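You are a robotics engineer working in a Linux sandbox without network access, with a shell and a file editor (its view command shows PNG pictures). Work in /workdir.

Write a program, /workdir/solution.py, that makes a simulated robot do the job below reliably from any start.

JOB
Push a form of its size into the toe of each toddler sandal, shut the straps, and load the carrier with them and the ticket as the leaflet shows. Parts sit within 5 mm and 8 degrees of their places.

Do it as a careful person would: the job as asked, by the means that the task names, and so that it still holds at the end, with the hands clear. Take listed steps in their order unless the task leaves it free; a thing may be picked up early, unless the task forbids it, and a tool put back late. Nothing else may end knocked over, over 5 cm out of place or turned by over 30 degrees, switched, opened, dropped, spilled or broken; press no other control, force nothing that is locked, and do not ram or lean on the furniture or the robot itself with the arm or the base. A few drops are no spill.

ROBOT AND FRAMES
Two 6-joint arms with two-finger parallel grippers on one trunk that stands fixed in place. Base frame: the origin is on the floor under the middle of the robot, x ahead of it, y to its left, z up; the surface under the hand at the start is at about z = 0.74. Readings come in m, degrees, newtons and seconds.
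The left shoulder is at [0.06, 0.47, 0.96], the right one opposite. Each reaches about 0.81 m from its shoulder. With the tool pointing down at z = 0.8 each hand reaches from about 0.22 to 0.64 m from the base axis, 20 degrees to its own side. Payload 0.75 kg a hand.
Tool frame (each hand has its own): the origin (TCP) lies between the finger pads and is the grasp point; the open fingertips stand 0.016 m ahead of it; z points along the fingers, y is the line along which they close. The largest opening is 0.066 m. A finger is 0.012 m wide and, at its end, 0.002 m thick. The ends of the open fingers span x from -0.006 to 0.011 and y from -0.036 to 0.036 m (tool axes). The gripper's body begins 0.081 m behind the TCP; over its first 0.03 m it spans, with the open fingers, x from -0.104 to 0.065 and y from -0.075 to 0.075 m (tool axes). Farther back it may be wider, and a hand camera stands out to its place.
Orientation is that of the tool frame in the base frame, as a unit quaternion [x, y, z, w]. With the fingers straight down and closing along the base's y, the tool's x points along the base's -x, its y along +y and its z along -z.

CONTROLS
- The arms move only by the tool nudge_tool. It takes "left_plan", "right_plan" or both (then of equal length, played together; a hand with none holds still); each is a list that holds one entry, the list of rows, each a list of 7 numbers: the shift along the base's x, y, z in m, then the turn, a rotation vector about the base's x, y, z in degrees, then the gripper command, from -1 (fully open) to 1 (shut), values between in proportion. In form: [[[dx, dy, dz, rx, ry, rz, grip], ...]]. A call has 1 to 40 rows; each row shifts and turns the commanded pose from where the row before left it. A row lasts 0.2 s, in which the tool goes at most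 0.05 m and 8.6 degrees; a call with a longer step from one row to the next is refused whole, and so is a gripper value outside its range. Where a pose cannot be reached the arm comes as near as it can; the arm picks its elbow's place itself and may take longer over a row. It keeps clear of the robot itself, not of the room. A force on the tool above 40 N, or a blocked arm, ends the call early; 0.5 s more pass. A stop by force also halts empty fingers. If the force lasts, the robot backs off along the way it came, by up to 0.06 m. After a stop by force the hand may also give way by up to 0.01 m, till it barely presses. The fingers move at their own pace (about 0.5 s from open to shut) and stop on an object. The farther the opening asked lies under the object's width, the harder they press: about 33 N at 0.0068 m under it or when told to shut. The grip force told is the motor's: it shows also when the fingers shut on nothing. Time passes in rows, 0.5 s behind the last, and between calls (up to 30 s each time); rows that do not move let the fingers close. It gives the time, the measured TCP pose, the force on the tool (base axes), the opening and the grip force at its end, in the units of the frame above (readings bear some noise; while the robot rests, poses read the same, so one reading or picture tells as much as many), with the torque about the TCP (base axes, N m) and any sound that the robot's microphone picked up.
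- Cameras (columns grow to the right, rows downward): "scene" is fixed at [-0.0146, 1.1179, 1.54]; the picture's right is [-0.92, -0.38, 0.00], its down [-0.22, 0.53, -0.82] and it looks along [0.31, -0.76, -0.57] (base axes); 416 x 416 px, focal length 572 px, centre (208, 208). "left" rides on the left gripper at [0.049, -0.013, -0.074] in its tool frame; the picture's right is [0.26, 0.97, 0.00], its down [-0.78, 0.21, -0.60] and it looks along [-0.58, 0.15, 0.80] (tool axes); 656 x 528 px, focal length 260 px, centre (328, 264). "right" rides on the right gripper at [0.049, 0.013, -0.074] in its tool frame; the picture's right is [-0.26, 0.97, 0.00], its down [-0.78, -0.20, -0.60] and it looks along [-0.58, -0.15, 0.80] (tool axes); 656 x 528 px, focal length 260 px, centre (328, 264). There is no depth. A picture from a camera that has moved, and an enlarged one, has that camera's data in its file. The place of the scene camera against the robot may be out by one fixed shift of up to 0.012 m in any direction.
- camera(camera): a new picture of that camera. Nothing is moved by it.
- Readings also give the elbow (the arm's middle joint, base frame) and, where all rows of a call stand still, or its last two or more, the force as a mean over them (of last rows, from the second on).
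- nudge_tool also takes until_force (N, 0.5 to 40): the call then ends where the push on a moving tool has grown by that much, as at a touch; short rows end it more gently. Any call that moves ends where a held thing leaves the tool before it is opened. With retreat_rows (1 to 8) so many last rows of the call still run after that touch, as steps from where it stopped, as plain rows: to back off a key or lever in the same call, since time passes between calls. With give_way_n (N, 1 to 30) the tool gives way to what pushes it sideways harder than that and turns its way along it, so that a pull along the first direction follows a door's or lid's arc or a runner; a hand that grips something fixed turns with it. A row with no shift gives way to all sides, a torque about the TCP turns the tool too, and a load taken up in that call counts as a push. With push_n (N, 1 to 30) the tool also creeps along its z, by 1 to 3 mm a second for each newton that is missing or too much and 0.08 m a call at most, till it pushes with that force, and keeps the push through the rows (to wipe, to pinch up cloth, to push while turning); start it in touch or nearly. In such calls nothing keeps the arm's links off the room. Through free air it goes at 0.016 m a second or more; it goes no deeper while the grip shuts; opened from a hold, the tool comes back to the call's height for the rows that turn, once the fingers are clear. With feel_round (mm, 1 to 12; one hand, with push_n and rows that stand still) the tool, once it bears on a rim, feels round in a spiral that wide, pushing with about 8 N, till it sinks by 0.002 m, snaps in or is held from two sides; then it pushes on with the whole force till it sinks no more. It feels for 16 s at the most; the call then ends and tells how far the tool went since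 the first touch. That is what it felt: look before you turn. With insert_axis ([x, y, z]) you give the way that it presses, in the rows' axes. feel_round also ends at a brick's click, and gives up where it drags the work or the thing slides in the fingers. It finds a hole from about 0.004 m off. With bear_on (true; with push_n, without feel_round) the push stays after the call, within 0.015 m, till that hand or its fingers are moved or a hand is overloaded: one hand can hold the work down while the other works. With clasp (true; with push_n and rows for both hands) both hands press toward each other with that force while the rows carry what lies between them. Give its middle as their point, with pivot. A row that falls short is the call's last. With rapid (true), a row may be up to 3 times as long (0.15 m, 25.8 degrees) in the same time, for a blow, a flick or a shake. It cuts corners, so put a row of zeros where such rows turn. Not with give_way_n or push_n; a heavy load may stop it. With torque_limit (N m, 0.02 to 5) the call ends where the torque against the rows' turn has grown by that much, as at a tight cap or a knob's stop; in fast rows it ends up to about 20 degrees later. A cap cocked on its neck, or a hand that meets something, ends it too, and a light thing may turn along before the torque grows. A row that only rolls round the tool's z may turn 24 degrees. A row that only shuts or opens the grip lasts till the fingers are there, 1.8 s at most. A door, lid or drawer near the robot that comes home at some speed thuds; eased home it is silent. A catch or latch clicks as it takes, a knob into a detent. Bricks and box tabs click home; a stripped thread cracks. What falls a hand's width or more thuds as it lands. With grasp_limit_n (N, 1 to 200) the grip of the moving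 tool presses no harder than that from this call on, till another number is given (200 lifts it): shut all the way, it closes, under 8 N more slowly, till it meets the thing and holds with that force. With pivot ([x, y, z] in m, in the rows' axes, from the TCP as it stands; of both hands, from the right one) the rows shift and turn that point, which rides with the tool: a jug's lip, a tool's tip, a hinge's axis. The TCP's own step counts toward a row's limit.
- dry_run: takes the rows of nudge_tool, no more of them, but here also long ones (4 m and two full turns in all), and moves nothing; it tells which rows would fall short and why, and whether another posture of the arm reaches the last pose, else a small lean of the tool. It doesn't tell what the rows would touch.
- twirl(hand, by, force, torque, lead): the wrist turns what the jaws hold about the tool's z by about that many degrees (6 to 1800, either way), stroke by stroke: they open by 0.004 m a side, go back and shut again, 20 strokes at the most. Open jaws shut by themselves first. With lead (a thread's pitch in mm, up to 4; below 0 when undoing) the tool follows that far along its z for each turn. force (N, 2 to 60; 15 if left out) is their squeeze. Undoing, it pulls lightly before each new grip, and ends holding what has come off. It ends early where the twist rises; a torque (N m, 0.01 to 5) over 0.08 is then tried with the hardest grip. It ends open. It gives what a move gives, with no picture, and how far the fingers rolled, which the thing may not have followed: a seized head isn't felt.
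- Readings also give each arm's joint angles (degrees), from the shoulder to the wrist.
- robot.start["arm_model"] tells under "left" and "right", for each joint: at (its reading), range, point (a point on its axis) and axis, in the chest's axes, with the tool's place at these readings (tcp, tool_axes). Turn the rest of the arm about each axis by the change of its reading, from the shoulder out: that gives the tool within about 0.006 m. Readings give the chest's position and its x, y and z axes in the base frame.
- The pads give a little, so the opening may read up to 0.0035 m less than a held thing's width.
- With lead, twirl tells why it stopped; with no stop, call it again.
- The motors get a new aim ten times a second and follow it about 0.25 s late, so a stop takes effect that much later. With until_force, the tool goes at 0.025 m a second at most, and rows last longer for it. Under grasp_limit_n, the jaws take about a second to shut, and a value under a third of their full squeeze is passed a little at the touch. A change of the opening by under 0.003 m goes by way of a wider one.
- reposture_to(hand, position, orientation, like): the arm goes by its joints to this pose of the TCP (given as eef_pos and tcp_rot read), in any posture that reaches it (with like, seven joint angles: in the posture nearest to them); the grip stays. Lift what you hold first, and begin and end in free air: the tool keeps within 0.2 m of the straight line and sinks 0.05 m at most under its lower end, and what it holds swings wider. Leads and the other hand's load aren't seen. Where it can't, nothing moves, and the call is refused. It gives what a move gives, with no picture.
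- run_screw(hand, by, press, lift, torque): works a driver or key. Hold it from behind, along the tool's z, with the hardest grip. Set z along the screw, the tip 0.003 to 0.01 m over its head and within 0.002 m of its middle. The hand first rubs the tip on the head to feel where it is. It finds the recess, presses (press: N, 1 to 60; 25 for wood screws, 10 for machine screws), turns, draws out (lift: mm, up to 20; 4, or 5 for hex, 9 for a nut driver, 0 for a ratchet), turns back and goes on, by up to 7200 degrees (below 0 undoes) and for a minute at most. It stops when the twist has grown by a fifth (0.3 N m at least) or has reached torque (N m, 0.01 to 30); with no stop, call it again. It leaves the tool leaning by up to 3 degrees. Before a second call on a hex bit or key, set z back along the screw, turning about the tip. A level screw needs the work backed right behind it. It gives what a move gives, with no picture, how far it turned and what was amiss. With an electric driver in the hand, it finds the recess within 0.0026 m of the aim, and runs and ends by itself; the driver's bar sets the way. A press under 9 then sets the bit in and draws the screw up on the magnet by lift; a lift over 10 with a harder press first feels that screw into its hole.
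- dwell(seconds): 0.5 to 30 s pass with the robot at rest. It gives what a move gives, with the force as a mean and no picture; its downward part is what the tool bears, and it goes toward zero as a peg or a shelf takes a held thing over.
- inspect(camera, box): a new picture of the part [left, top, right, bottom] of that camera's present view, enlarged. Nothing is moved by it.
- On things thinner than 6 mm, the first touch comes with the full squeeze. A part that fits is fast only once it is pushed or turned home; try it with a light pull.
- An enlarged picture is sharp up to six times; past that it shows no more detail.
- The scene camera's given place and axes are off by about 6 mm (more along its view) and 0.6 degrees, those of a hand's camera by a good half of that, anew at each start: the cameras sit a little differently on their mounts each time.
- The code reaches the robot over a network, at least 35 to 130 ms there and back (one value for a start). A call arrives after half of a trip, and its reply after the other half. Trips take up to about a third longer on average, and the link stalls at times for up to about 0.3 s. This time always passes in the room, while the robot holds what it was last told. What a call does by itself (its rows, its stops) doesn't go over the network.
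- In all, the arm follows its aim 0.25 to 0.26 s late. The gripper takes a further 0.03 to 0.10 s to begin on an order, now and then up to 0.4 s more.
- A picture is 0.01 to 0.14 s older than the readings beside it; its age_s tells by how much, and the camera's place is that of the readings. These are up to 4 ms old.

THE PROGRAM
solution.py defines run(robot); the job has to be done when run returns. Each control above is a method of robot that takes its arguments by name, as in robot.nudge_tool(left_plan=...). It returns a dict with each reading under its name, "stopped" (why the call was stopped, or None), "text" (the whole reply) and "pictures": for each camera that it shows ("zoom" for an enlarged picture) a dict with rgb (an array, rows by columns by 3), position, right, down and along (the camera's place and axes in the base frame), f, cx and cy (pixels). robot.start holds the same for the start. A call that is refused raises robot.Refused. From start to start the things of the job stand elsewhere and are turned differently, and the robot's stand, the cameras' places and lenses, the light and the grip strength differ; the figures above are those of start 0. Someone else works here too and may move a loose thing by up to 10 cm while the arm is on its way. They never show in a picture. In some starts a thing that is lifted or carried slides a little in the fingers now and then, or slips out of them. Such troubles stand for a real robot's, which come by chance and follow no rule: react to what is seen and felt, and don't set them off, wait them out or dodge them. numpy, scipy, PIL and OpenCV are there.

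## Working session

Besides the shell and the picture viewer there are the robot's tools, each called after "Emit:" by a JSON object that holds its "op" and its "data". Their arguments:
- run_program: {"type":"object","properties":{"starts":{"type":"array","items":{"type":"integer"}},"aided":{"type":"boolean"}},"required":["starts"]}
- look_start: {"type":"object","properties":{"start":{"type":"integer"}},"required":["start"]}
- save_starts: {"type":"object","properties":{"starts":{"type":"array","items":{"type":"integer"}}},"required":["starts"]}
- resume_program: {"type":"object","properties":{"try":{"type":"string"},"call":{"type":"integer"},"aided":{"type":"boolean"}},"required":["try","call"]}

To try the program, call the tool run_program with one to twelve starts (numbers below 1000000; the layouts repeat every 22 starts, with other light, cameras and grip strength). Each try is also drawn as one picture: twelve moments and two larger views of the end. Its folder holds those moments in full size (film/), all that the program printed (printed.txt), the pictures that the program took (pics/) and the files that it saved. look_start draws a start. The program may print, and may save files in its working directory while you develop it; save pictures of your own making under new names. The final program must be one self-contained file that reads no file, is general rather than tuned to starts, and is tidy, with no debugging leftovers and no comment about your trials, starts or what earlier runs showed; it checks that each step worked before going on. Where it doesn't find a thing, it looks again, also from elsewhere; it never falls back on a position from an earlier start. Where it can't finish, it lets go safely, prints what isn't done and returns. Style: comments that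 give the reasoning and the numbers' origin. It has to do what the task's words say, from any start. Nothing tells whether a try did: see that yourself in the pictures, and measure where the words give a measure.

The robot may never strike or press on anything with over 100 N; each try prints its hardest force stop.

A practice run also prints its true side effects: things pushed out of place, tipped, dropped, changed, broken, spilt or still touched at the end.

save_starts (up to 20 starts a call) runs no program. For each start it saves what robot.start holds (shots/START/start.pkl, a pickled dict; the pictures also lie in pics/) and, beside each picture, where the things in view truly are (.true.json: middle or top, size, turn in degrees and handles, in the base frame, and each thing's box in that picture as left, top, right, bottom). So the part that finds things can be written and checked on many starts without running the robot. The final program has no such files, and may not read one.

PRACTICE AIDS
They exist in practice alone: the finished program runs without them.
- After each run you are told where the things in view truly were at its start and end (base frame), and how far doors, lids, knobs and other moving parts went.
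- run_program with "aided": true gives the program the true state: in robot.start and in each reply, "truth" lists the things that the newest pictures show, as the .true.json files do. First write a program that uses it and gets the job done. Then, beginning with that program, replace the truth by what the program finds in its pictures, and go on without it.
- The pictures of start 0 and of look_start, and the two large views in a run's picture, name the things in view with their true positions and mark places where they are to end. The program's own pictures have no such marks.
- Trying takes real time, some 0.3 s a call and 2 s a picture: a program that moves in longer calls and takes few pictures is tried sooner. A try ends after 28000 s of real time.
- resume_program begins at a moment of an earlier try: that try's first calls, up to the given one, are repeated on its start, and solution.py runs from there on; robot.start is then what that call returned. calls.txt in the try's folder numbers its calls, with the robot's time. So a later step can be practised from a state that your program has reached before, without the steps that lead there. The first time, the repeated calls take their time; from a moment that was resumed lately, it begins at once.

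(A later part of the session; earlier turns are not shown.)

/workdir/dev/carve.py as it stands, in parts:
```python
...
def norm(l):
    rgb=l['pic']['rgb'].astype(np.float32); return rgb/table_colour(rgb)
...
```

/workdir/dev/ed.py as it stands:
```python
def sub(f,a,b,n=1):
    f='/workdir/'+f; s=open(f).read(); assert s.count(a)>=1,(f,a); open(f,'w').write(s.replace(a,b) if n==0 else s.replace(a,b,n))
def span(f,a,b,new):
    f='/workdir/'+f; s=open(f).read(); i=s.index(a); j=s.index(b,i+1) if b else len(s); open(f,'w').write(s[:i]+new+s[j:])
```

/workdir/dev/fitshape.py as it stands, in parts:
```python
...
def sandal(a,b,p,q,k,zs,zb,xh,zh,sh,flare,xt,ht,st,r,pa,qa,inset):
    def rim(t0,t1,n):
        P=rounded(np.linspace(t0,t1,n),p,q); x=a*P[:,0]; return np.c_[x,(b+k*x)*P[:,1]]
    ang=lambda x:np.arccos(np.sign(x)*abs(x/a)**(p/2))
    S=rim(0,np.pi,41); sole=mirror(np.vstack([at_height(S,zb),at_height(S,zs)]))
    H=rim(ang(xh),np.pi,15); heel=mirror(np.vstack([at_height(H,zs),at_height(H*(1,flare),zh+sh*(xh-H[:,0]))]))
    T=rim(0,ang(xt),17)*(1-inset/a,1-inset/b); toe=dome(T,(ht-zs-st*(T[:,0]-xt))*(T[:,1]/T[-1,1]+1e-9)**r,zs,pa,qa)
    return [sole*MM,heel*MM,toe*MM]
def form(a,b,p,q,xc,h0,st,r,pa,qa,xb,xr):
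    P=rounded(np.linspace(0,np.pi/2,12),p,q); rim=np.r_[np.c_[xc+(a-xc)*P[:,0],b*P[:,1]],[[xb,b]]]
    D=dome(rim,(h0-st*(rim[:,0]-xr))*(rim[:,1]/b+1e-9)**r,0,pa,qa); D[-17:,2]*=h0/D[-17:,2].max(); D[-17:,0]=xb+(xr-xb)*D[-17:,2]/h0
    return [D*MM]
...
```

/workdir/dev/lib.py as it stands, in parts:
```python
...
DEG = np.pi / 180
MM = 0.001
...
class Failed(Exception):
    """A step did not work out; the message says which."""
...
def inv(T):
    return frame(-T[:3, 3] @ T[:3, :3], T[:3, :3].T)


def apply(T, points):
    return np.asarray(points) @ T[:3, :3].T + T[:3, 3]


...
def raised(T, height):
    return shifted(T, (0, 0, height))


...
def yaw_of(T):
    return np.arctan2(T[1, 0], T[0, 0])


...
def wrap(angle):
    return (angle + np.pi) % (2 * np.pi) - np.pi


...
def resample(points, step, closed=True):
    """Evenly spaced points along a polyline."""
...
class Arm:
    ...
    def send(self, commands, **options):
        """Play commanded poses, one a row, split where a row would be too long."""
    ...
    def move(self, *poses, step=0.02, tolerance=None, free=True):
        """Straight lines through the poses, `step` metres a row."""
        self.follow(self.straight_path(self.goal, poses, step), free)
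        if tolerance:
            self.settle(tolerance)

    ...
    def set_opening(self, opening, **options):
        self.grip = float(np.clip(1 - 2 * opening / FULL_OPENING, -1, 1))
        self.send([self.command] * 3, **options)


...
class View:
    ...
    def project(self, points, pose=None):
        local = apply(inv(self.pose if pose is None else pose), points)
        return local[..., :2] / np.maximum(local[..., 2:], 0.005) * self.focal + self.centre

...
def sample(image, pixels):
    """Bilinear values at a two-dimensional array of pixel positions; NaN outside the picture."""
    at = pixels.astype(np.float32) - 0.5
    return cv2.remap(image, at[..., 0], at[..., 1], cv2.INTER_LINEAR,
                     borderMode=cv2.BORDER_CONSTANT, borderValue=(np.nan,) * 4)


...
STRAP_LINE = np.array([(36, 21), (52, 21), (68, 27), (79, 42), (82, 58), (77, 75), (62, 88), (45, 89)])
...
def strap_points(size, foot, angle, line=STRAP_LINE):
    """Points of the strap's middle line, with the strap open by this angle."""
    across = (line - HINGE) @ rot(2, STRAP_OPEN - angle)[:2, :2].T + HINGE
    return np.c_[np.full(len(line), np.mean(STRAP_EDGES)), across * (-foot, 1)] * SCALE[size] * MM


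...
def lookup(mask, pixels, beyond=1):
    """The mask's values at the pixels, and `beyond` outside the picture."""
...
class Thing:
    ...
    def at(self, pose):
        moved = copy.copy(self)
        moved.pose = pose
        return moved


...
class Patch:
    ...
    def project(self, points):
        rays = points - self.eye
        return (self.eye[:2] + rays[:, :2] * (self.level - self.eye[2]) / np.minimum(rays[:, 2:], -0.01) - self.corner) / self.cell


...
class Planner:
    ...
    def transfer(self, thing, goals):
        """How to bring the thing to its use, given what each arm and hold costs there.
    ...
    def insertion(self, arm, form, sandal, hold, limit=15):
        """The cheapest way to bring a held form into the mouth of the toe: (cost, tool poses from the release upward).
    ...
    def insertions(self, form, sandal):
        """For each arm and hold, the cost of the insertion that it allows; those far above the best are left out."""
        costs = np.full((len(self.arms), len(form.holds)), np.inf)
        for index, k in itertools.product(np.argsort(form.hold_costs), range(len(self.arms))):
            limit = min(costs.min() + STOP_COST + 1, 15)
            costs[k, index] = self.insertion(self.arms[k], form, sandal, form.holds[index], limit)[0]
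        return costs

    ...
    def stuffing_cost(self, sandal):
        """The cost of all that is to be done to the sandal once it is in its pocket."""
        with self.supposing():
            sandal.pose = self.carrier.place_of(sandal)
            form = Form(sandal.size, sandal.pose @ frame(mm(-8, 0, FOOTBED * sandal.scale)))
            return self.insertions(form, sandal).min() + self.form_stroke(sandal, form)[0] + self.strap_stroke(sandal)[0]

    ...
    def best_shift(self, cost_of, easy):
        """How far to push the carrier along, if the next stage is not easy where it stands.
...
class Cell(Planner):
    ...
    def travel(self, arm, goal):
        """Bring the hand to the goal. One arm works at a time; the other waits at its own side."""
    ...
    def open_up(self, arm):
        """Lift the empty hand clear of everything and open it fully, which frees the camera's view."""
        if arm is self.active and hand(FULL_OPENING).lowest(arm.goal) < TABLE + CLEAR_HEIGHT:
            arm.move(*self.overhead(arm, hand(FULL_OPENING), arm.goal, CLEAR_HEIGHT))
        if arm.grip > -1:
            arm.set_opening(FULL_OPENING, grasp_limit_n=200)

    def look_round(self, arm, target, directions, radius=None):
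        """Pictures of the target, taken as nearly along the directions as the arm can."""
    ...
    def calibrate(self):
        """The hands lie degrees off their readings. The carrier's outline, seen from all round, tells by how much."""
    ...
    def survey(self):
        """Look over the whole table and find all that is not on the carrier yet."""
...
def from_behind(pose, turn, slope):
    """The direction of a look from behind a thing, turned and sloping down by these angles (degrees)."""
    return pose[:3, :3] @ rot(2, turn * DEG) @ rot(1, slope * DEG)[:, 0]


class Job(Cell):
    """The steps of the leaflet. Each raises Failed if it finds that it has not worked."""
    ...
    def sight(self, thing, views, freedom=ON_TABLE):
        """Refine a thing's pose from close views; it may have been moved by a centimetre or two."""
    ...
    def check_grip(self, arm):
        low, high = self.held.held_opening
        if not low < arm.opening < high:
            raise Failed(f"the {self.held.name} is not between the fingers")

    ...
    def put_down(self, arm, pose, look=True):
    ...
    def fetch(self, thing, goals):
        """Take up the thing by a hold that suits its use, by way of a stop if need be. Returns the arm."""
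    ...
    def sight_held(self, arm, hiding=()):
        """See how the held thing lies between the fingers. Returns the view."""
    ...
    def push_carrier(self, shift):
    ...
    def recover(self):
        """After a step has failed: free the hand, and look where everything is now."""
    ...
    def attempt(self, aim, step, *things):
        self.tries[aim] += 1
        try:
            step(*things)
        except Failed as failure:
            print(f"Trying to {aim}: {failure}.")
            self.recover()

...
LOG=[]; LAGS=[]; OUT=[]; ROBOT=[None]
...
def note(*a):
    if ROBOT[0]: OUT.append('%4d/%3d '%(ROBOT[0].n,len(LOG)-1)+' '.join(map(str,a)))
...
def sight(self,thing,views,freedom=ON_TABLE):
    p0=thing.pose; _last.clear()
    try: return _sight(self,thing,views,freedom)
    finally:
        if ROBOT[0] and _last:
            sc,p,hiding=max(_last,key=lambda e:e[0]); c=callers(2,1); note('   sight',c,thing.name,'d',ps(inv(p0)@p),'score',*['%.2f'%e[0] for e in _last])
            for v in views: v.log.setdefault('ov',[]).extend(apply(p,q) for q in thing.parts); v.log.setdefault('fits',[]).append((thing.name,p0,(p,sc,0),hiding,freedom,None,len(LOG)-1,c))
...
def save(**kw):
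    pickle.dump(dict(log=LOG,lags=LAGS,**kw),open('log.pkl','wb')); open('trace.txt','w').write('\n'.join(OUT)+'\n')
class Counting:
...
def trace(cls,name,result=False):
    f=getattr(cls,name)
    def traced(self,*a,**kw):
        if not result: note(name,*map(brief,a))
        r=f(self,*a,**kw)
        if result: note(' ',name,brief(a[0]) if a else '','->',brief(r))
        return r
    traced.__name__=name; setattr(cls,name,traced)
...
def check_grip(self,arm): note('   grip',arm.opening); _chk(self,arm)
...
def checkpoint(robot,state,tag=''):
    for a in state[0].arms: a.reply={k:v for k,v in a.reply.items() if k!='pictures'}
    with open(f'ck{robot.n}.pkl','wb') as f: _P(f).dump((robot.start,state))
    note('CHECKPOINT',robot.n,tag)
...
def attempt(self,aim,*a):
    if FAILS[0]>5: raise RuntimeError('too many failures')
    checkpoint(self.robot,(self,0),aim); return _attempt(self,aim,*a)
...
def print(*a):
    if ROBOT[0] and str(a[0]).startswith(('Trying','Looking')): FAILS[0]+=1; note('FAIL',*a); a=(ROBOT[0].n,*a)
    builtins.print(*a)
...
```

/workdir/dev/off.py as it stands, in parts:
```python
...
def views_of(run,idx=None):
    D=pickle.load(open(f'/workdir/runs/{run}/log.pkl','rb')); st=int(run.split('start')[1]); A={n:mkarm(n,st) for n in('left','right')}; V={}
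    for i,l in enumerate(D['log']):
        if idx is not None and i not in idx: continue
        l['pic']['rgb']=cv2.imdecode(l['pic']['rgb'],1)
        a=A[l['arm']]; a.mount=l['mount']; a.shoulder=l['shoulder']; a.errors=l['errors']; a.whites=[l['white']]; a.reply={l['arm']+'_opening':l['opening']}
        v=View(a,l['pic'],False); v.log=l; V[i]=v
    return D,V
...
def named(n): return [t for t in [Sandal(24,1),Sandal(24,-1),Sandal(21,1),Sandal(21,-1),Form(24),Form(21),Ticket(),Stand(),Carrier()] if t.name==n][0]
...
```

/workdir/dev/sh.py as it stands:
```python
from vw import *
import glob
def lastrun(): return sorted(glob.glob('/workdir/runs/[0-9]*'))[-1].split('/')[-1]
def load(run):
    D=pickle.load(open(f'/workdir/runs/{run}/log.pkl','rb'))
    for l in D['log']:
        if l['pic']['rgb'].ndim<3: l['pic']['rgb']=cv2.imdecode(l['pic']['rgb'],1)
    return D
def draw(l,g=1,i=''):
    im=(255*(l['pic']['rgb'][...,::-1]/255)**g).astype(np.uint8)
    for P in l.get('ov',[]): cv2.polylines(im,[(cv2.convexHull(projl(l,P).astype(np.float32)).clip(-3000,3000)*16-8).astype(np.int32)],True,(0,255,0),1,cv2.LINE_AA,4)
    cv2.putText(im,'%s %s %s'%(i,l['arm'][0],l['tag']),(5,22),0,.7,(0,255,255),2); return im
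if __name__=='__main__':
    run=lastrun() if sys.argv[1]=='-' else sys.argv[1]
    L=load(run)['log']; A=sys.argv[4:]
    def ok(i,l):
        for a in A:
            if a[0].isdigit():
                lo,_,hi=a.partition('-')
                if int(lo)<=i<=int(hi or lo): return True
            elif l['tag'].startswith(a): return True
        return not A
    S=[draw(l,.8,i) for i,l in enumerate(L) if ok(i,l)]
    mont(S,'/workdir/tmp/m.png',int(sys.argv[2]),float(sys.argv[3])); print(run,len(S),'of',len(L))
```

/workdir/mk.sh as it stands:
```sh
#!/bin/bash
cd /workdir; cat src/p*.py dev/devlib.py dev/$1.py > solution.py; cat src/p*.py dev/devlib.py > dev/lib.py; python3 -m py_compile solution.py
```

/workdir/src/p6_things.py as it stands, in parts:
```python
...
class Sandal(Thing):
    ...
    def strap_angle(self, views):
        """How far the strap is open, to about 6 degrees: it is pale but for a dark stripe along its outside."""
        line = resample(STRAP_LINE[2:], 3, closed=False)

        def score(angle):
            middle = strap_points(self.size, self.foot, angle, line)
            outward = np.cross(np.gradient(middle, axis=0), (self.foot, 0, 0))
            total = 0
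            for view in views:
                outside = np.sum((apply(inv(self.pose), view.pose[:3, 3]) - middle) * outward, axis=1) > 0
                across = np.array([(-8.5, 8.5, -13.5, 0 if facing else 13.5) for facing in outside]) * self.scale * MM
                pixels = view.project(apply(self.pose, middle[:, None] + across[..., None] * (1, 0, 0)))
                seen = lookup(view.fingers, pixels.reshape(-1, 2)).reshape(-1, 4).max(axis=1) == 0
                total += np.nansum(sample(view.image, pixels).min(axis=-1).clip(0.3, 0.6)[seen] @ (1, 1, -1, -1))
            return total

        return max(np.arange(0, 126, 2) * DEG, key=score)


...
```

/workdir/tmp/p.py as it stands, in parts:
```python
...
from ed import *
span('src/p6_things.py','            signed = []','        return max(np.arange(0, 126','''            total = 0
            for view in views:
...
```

```bash
cd /workdir; export OMP_NUM_THREADS=1; ./mk.sh e12; cat > dev/sa.py <<'E'
from off import *
import re
S=[]
for d in sorted(glob.glob('/workdir/runs/0[3-9]*')):
    run=d.split('/')[-1]
    try: tr=open(d+'/trace.txt').read().splitlines()
    except: continue
    hits=[(int(l.split('/')[1].split()[0]),l) for l in tr if '   strap ' in l]
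    if not hits: continue
    D,V=views_of(run,{i-k for i,_ in hits for k in (0,1)})
    for i,l in hits:
        if i not in V: continue
        f=[f for f in V[i].log['fits'] if f[0].startswith('sandal')][-1]
        views=[V[i-1],V[i]]
        for v in views: v.log={k:v.log[k] for k in('pic','tag')}; v.arm=None
        S.append((run,i,f[0],f[2][0],views,V[i].log['tag'],l.split('strap')[1]))
pickle.dump(S,open('/workdir/tmp/straps.pkl','wb')); print(len(S))
E
cd dev; python3 sa.py; cat > sa2.py <<'E'
from off import *
S=pickle.load(open('/workdir/tmp/straps.pkl','rb'))
def scores(self,views,feat):
    line = resample(STRAP_LINE[2:], 3, closed=False)
    def score(angle):
        middle = strap_points(self.size, self.foot, angle, line)
        outward = np.cross(np.gradient(middle, axis=0), (self.foot, 0, 0))
        total = 0
        for view in views:
            outside = np.sum((apply(inv(self.pose), view.pose[:3, 3]) - middle) * outward, axis=1) > 0
            across = np.array([(-8.5, 8.5, -13.5, 0 if facing else 13.5) for facing in outside]) * self.scale * MM
            pixels = view.project(apply(self.pose, middle[:, None] + across[..., None] * (1, 0, 0)))
            seen = lookup(view.fingers, pixels.reshape(-1, 2)).reshape(-1, 4).max(axis=1) == 0
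            total += np.nansum(feat(sample(view.image, pixels))[seen] @ (1, 1, -1, -1))
        return total
    return np.array([score(a*DEG) for a in A])
A=np.arange(0,126,2)
F=dict(mn=lambda c:c.min(-1).clip(.3,.6), red=lambda c:c[...,0].clip(.4,.8), both=lambda c:c.min(-1).clip(.3,.6)+c[...,0].clip(.4,.8))
for run,i,name,pose,views,tag,txt in S:
    s=named(name).at(pose); out=''
    for k,f in F.items():
        sc=scores(s,views,f); b=sc.argmax(); out+=' | %s %3d %.1f/%.1f'%(k,A[b],sc[b],sc[np.abs(A-A[b])>16].max())
    print(run,i,name[7:],tag[8:12],txt.strip()[:14],out)
E
python3 sa2.py
```

```text
78
034_start0 23 24 L seat 96 [96.8]  | mn  96 10.2/7.0 | red  94 17.5/5.1 | both  96 27.5/13.1
034_start0 27 24 L seat 100 [98.0]  | mn 100 10.3/9.5 | red 100 17.9/11.1 | both 100 28.2/20.6
034_start0 80 24 R seat 0 [-0.0]  | mn   0 16.4/7.8 | red   0 22.5/7.4 | both   0 38.9/15.2
034_start0 84 24 R seat 0 [-0.0]  | mn   0 16.2/6.7 | red   0 22.7/7.4 | both   0 39.0/13.8
034_start1 23 24 L seat 96 [96.3]  | mn  96 11.6/5.8 | red  96 19.3/6.7 | both  96 30.8/10.7
034_start1 32 24 L shut 0 [-0.0]  | mn   0 16.0/6.7 | red   0 18.9/7.2 | both   0 34.9/12.8
034_start1 36 24 R seat 100 [95.6]  | mn 100 10.4/5.0 | red 102 12.2/4.6 | both 100 22.4/8.7
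034_start1 48 24 R shut 0 [-0.0]  | mn   0 18.1/6.9 | red   0 23.4/8.0 | both   0 41.5/14.4
034_start1 55 21 L seat 98 [96.5]  | mn  98 9.8/7.9 | red  98 17.4/7.6 | both  98 27.1/15.4
034_start1 64 21 L shut 0 [-0.0]  | mn   0 18.3/7.8 | red   0 25.7/8.0 | both   0 43.9/15.8
034_start1 70 21 R seat 98 [93.2]  | mn  98 13.0/7.0 | red  94 15.8/7.7 | both  98 28.7/13.8
034_start1 89 21 R shut 0 [-0.0]  | mn   0 19.3/7.2 | red   0 26.2/9.3 | both   0 45.5/16.4
034_start2 23 24 L seat 98 [97.5]  | mn  98 9.0/7.2 | red  98 16.7/8.7 | both  98 25.7/15.9
034_start2 41 24 L shut 0 [-0.0]  | mn   0 19.5/3.1 | red   0 25.6/3.2 | both   0 45.1/6.3
034_start2 53 24 R seat 94 [94.7]  | mn  94 11.7/4.1 | red  94 12.8/2.5 | both  94 24.5/5.5
034_start2 57 24 R seat 96 [95.2]  | mn  96 11.8/5.2 | red  96 15.6/4.3 | both  96 27.4/9.4
034_start2 66 24 R shut 0 [-0.0]  | mn   0 16.8/7.2 | red   0 22.1/7.9 | both   0 38.9/14.7
034_start2 70 21 L seat 100 [95.4]  | mn 100 9.0/6.0 | red  90 16.8/8.1 | both  90 25.5/14.1
034_start3 27 24 L seat 70 [96.4]  | mn  70 7.1/5.4 | red  92 13.3/7.6 | both  90 18.6/14.4
034_start3 61 24 R seat 46 [50.9]  | mn  46 13.5/6.9 | red  46 19.6/8.9 | both  46 33.1/15.8
034_start4 23 24 L seat 98 [96.8]  | mn  98 11.0/5.6 | red  98 20.0/4.8 | both  98 31.1/9.0
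034_start4 32 24 L shut 0 [-0.0]  | mn   0 15.3/7.5 | red   0 18.3/7.1 | both   0 33.5/14.6
034_start4 38 24 R seat 92 [93.8]  | mn  92 12.0/5.1 | red  92 13.6/5.6 | both  92 25.6/10.6
034_start4 57 24 R shut 0 [-0.0]  | mn   0 13.7/8.5 | red   0 20.7/9.5 | both   0 34.4/17.9
034_start4 63 21 L seat 102 [95.9]  | mn 102 9.5/7.1 | red  96 15.9/6.7 | both  98 24.7/13.8
034_start4 73 21 L shut 0 [-0.0]  | mn   0 17.9/4.4 | red   0 26.1/4.6 | both   0 44.0/8.6
034_start4 80 21 R seat 94 [93.6]  | mn  94 12.8/6.2 | red  94 14.9/4.5 | both  94 27.8/9.3
034_start4 101 21 R shut 0 [-0.0]  | mn   0 21.1/7.9 | red   0 29.4/9.7 | both   0 50.5/17.5
034_start5 29 24 L seat 96 [96.3]  | mn  96 11.3/7.2 | red  96 19.6/7.2 | both  96 30.9/14.4
034_start5 38 24 L shut 0 [-0.0]  | mn   0 18.1/5.9 | red   0 23.9/6.6 | both   0 42.1/12.5
034_start5 44 24 R seat 100 [96.1]  | mn 100 13.5/7.2 | red 100 16.6/7.6 | both 100 30.1/14.8
034_start5 56 24 R shut 0 [-0.0]  | mn   0 17.2/8.1 | red   0 25.1/10.2 | both   0 42.4/18.3
034_start5 62 21 L seat 96 [95.9]  | mn  96 12.1/8.7 | red  96 20.2/8.1 | both  96 32.4/16.7
034_start5 72 21 L shut 0 [-0.0]  | mn   0 19.0/7.2 | red   0 27.9/8.0 | both   0 46.9/13.6
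034_start5 78 21 R seat 100 [94.7]  | mn 100 10.2/9.0 | red 100 12.9/8.7 | both 100 23.2/17.6
034_start5 82 21 R seat 94 [93.2]  | mn  94 9.8/7.1 | red  94 12.2/7.4 | both  94 22.0/14.5
034_start5 91 21 R shut 0 [-0.0]  | mn   0 15.0/10.7 | red   0 24.3/11.9 | both   0 39.3/22.6
034_start5 95 21 R seat 0 [-0.0]  | mn   0 15.4/8.8 | red   0 22.7/10.7 | both   0 38.1/19.5
046_start0 29 24 L seat 96 []  | mn  96 11.2/7.2 | red  96 18.8/7.4 | both  96 30.0/14.6
046_start0 38 24 L shut 0 []  | mn   0 17.0/5.4 | red   0 21.5/7.0 | both   0 38.5/12.2
046_start0 42 24 R seat 96 []  | mn  96 13.3/6.6 | red  98 14.0/5.9 | both  96 27.3/11.1
046_start0 58 24 R shut 0 []  | mn   0 16.8/9.1 | red   0 24.3/10.3 | both   0 41.1/19.4
046_start0 64 21 L seat 100 []  | mn 100 10.9/7.3 | red  96 19.1/7.5 | both  96 29.8/14.9
046_start0 74 21 L shut 0 []  | mn   0 19.7/3.6 | red   0 27.4/3.9 | both   0 47.1/7.2
046_start0 80 21 R seat 104 []  | mn 104 10.9/8.7 | red 104 13.6/7.4 | both 104 24.5/16.2
046_start0 89 21 R shut 0 []  | mn   0 18.2/9.8 | red   0 27.2/11.9 | both   0 45.5/21.6
046_start3 21 24 L seat 64 []  | mn  64 8.0/7.0 | red  90 15.5/8.6 | both  90 22.5/16.1
046_start4 23 24 L seat 98 []  | mn  98 9.7/6.4 | red  98 18.7/6.5 | both  98 28.4/12.4
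046_start4 32 24 L shut 0 []  | mn   0 16.0/7.2 | red   0 19.8/6.6 | both   0 35.8/13.8
046_start4 38 24 R seat 96 []  | mn  96 12.3/5.5 | red  96 14.1/6.3 | both  96 26.4/11.5
046_start4 50 24 R shut 0 []  | mn   0 18.2/8.5 | red   0 25.9/9.7 | both   0 44.0/17.4
046_start4 56 21 L seat 98 []  | mn  98 9.6/6.8 | red  98 16.2/6.0 | both  98 25.9/12.8
046_start4 66 21 L shut 0 []  | mn   0 19.2/4.6 | red   0 27.5/4.7 | both   0 46.7/8.7
046_start4 73 21 R seat 88 []  | mn  88 13.4/6.8 | red 100 15.7/5.7 | both 100 28.2/13.3
046_start4 82 21 R shut 0 []  | mn   0 20.2/8.1 | red   0 28.4/9.6 | both   0 48.6/17.7
046_start5 29 24 L seat 96 []  | mn  96 10.8/6.7 | red  96 18.5/6.2 | both  96 29.3/12.8
046_start5 38 24 L shut 0 []  | mn   0 18.4/5.1 | red   0 24.0/5.9 | both   0 42.4/11.0
046_start5 44 24 R seat 100 []  | mn 100 13.6/7.1 | red 100 17.0/7.6 | both 100 30.7/14.7
046_start5 56 24 R shut 0 []  | mn   0 18.0/7.4 | red   0 26.0/7.9 | both   0 44.0/14.7
046_start5 62 21 L seat 96 []  | mn  96 13.0/9.2 | red  96 20.7/8.1 | both  96 33.7/16.9
046_start5 72 21 L shut 0 []  | mn   0 19.2/8.0 | red   0 27.5/8.8 | both   0 46.7/16.9
046_start5 78 21 R seat 86 []  | mn  86 11.0/6.9 | red  90 12.9/6.7 | both  86 23.4/15.0
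046_start5 88 21 R shut 0 []  | mn   0 17.4/8.6 | red   0 26.9/10.5 | both   0 44.3/19.1
046_start50 23 24 L seat 98 []  | mn  98 12.5/5.2 | red  98 21.2/7.6 | both  98 33.8/12.2
046_start50 32 24 L shut 2 []  | mn   2 15.8/1.8 | red   2 21.4/2.5 | both   2 37.2/4.2
046_start50 38 24 R seat 94 []  | mn  94 13.9/7.0 | red  94 18.3/6.6 | both  94 32.2/13.5
046_start50 47 24 R shut 0 []  | mn   0 18.9/7.6 | red   0 25.5/8.9 | both   0 44.4/16.5
046_start50 51 21 L seat 98 []  | mn  98 12.9/6.3 | red  90 18.6/8.0 | both  98 31.0/12.3
046_start50 60 21 L shut 0 []  | mn   0 19.3/5.9 | red   0 25.5/8.3 | both   0 44.8/13.6
046_start50 66 21 R seat 90 []  | mn  90 12.5/7.1 | red  96 13.6/2.9 | both  96 25.5/9.8
046_start50 75 21 R shut 0 []  | mn   0 20.9/7.4 | red   0 28.3/8.8 | both   0 49.2/16.2
046_start53 23 24 L seat 98 []  | mn  98 10.0/6.5 | red  98 18.1/7.2 | both  98 28.1/12.8
046_start53 32 24 L shut 0 []  | mn   0 18.8/2.4 | red   0 24.8/3.0 | both   0 43.5/5.0
046_start53 38 24 R seat 98 []  | mn  98 9.7/7.6 | red  94 12.4/7.5 | both  94 21.8/15.1
046_start53 94 21 L seat 98 []  | mn  98 12.7/6.6 | red  98 18.6/6.0 | both  98 31.3/12.4
046_start53 103 21 L shut 0 []  | mn   0 18.9/6.8 | red   0 26.8/6.6 | both   0 45.7/13.2
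046_start53 109 21 R seat 88 []  | mn  88 11.4/7.1 | red 100 12.6/5.6 | both 100 22.6/10.0
046_start53 118 21 R shut 0 []  | mn   0 19.5/7.7 | red   0 27.3/10.0 | both   0 46.8/17.4
```

```bash
cd /workdir; python3 - <<'E'
import sys; sys.path.insert(0,'dev')
from ed import *
sub('src/p6_things.py','sample(view.image, pixels).min(axis=-1).clip(0.3, 0.6)[seen]','sample(view.image, pixels)[seen, :, 0].clip(0.4, 0.8)')
sub('src/p6_things.py','"""How far the strap is open, to about 6 degrees: it is pale but for a dark stripe along its outside."""','"""How far the strap is open, to about 6 degrees. In red light it is bright, but for a stripe along its outside."""')
E
cat > dev/e25.py <<'E'
def lost_views(j,arm,s,form,tag):
    j.held=None
    with contextlib.suppress(Failed): arm.send([arm.command]*4)
    where=inv(s.pose)@arm.pose
    arm.set_opening(max(arm.opening+0.007,0.01),grasp_limit_n=200); j.open_up(arm)
    form.pose=None
    checkpoint(j.robot,(j,0),tag)
    n=j.robot.n
    j.look_round(arm,apply(s.pose,s.middle),[from_behind(s.pose,t,sl) for t,sl in((-60,60),(60,60),(180,70))],0.13)
    for l in LOG[-3:]: l['lost']=(s.name,s.pose,j.carrier.pose,n)
    T=[t for t in j.robot.truth if 'toe form' in t['name']]
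    T=sorted(T,key=lambda t:np.linalg.norm(np.subtract(t['centre'],s.pose[:3,3])))
    out=''
    if T: d=apply(inv(s.pose),T[0]['centre'])*1e3; out='(%.0f %.0f %.0f) y%d tilt %d'%(*d,wrap((T[0]['yaw']+90)*DEG-yaw_of(s.pose))/DEG,T[0]['tilt'])
    print('LOST',n,s.name,tag,'tool',(where[:3,3]*1e3).round(),'->',out)
def cycles(j,sandal):
    j.push_carrier(j.best_shift(lambda: j.stuffing_cost(sandal), 6.5))
    forms=[f for f in j.forms if f.size==sandal.size and f.pose is not None]
    goals=j.insertions(forms[0],sandal); form=min(forms,key=lambda f:j.transfer(f,goals)[0])
    arm=j.fetch(form,goals); j.sight_held(arm)
    _,way=j.insertion(arm,form,sandal,j.hold,30)
    j.travel(arm,raised(way[-1],.02))
    for k in range(14):
        try:
            tag='look'; j.sight(sandal,[j.sight_held(arm)],np.r_[1.5*MM,1.5*MM,1e-5,1e-5,1e-5,0.01])
            _,way=j.insertion(arm,form,sandal,j.hold,30)
            if way is None: print('bad hold',k); raise Failed('bad')
            tag='top'; arm.move(way[-1],step=.008,tolerance=.0008); j.check_grip(arm)
            tag='down'; arm.move(*way[-2:5:-1],step=.004,tolerance=.0012); j.check_grip(arm)
            tag='last'; arm.move(*way[5::-1],step=.004,free=False); j.check_grip(arm)
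            tag='up'; arm.move(*way[1:],raised(way[-1],.02),step=.004); j.check_grip(arm)
        except Failed as e:
            print(k,e); return lost_views(j,arm,sandal,form,tag)
    print('never lost'); j.put_down(arm,j.source,look=False); return 'never'
def run(robot):
    robot=Counting(robot); t=time.process_time(); j=None
    try:
        j=Job(robot); j.calibrate(); j.survey()
        for s in j.sandals[::2]:
            for k in range(3):
                if s not in j.load: j.attempt('seat',j.seat,s)
            for k in range(2):
                try: r=cycles(j,s); break
                except Failed as e: print('early',e); r=None; j.recover()
            if r: break
    except Exception as e: print('FAILED',repr(e)); note(traceback.format_exc())
    finally: print('calls',robot.n,'cpu %.0f'%(time.process_time()-t)); save(errors=[a.errors for a in j.arms],carrier=j.carrier.pose)
E
./mk.sh e25
```

```text
(no output)
```

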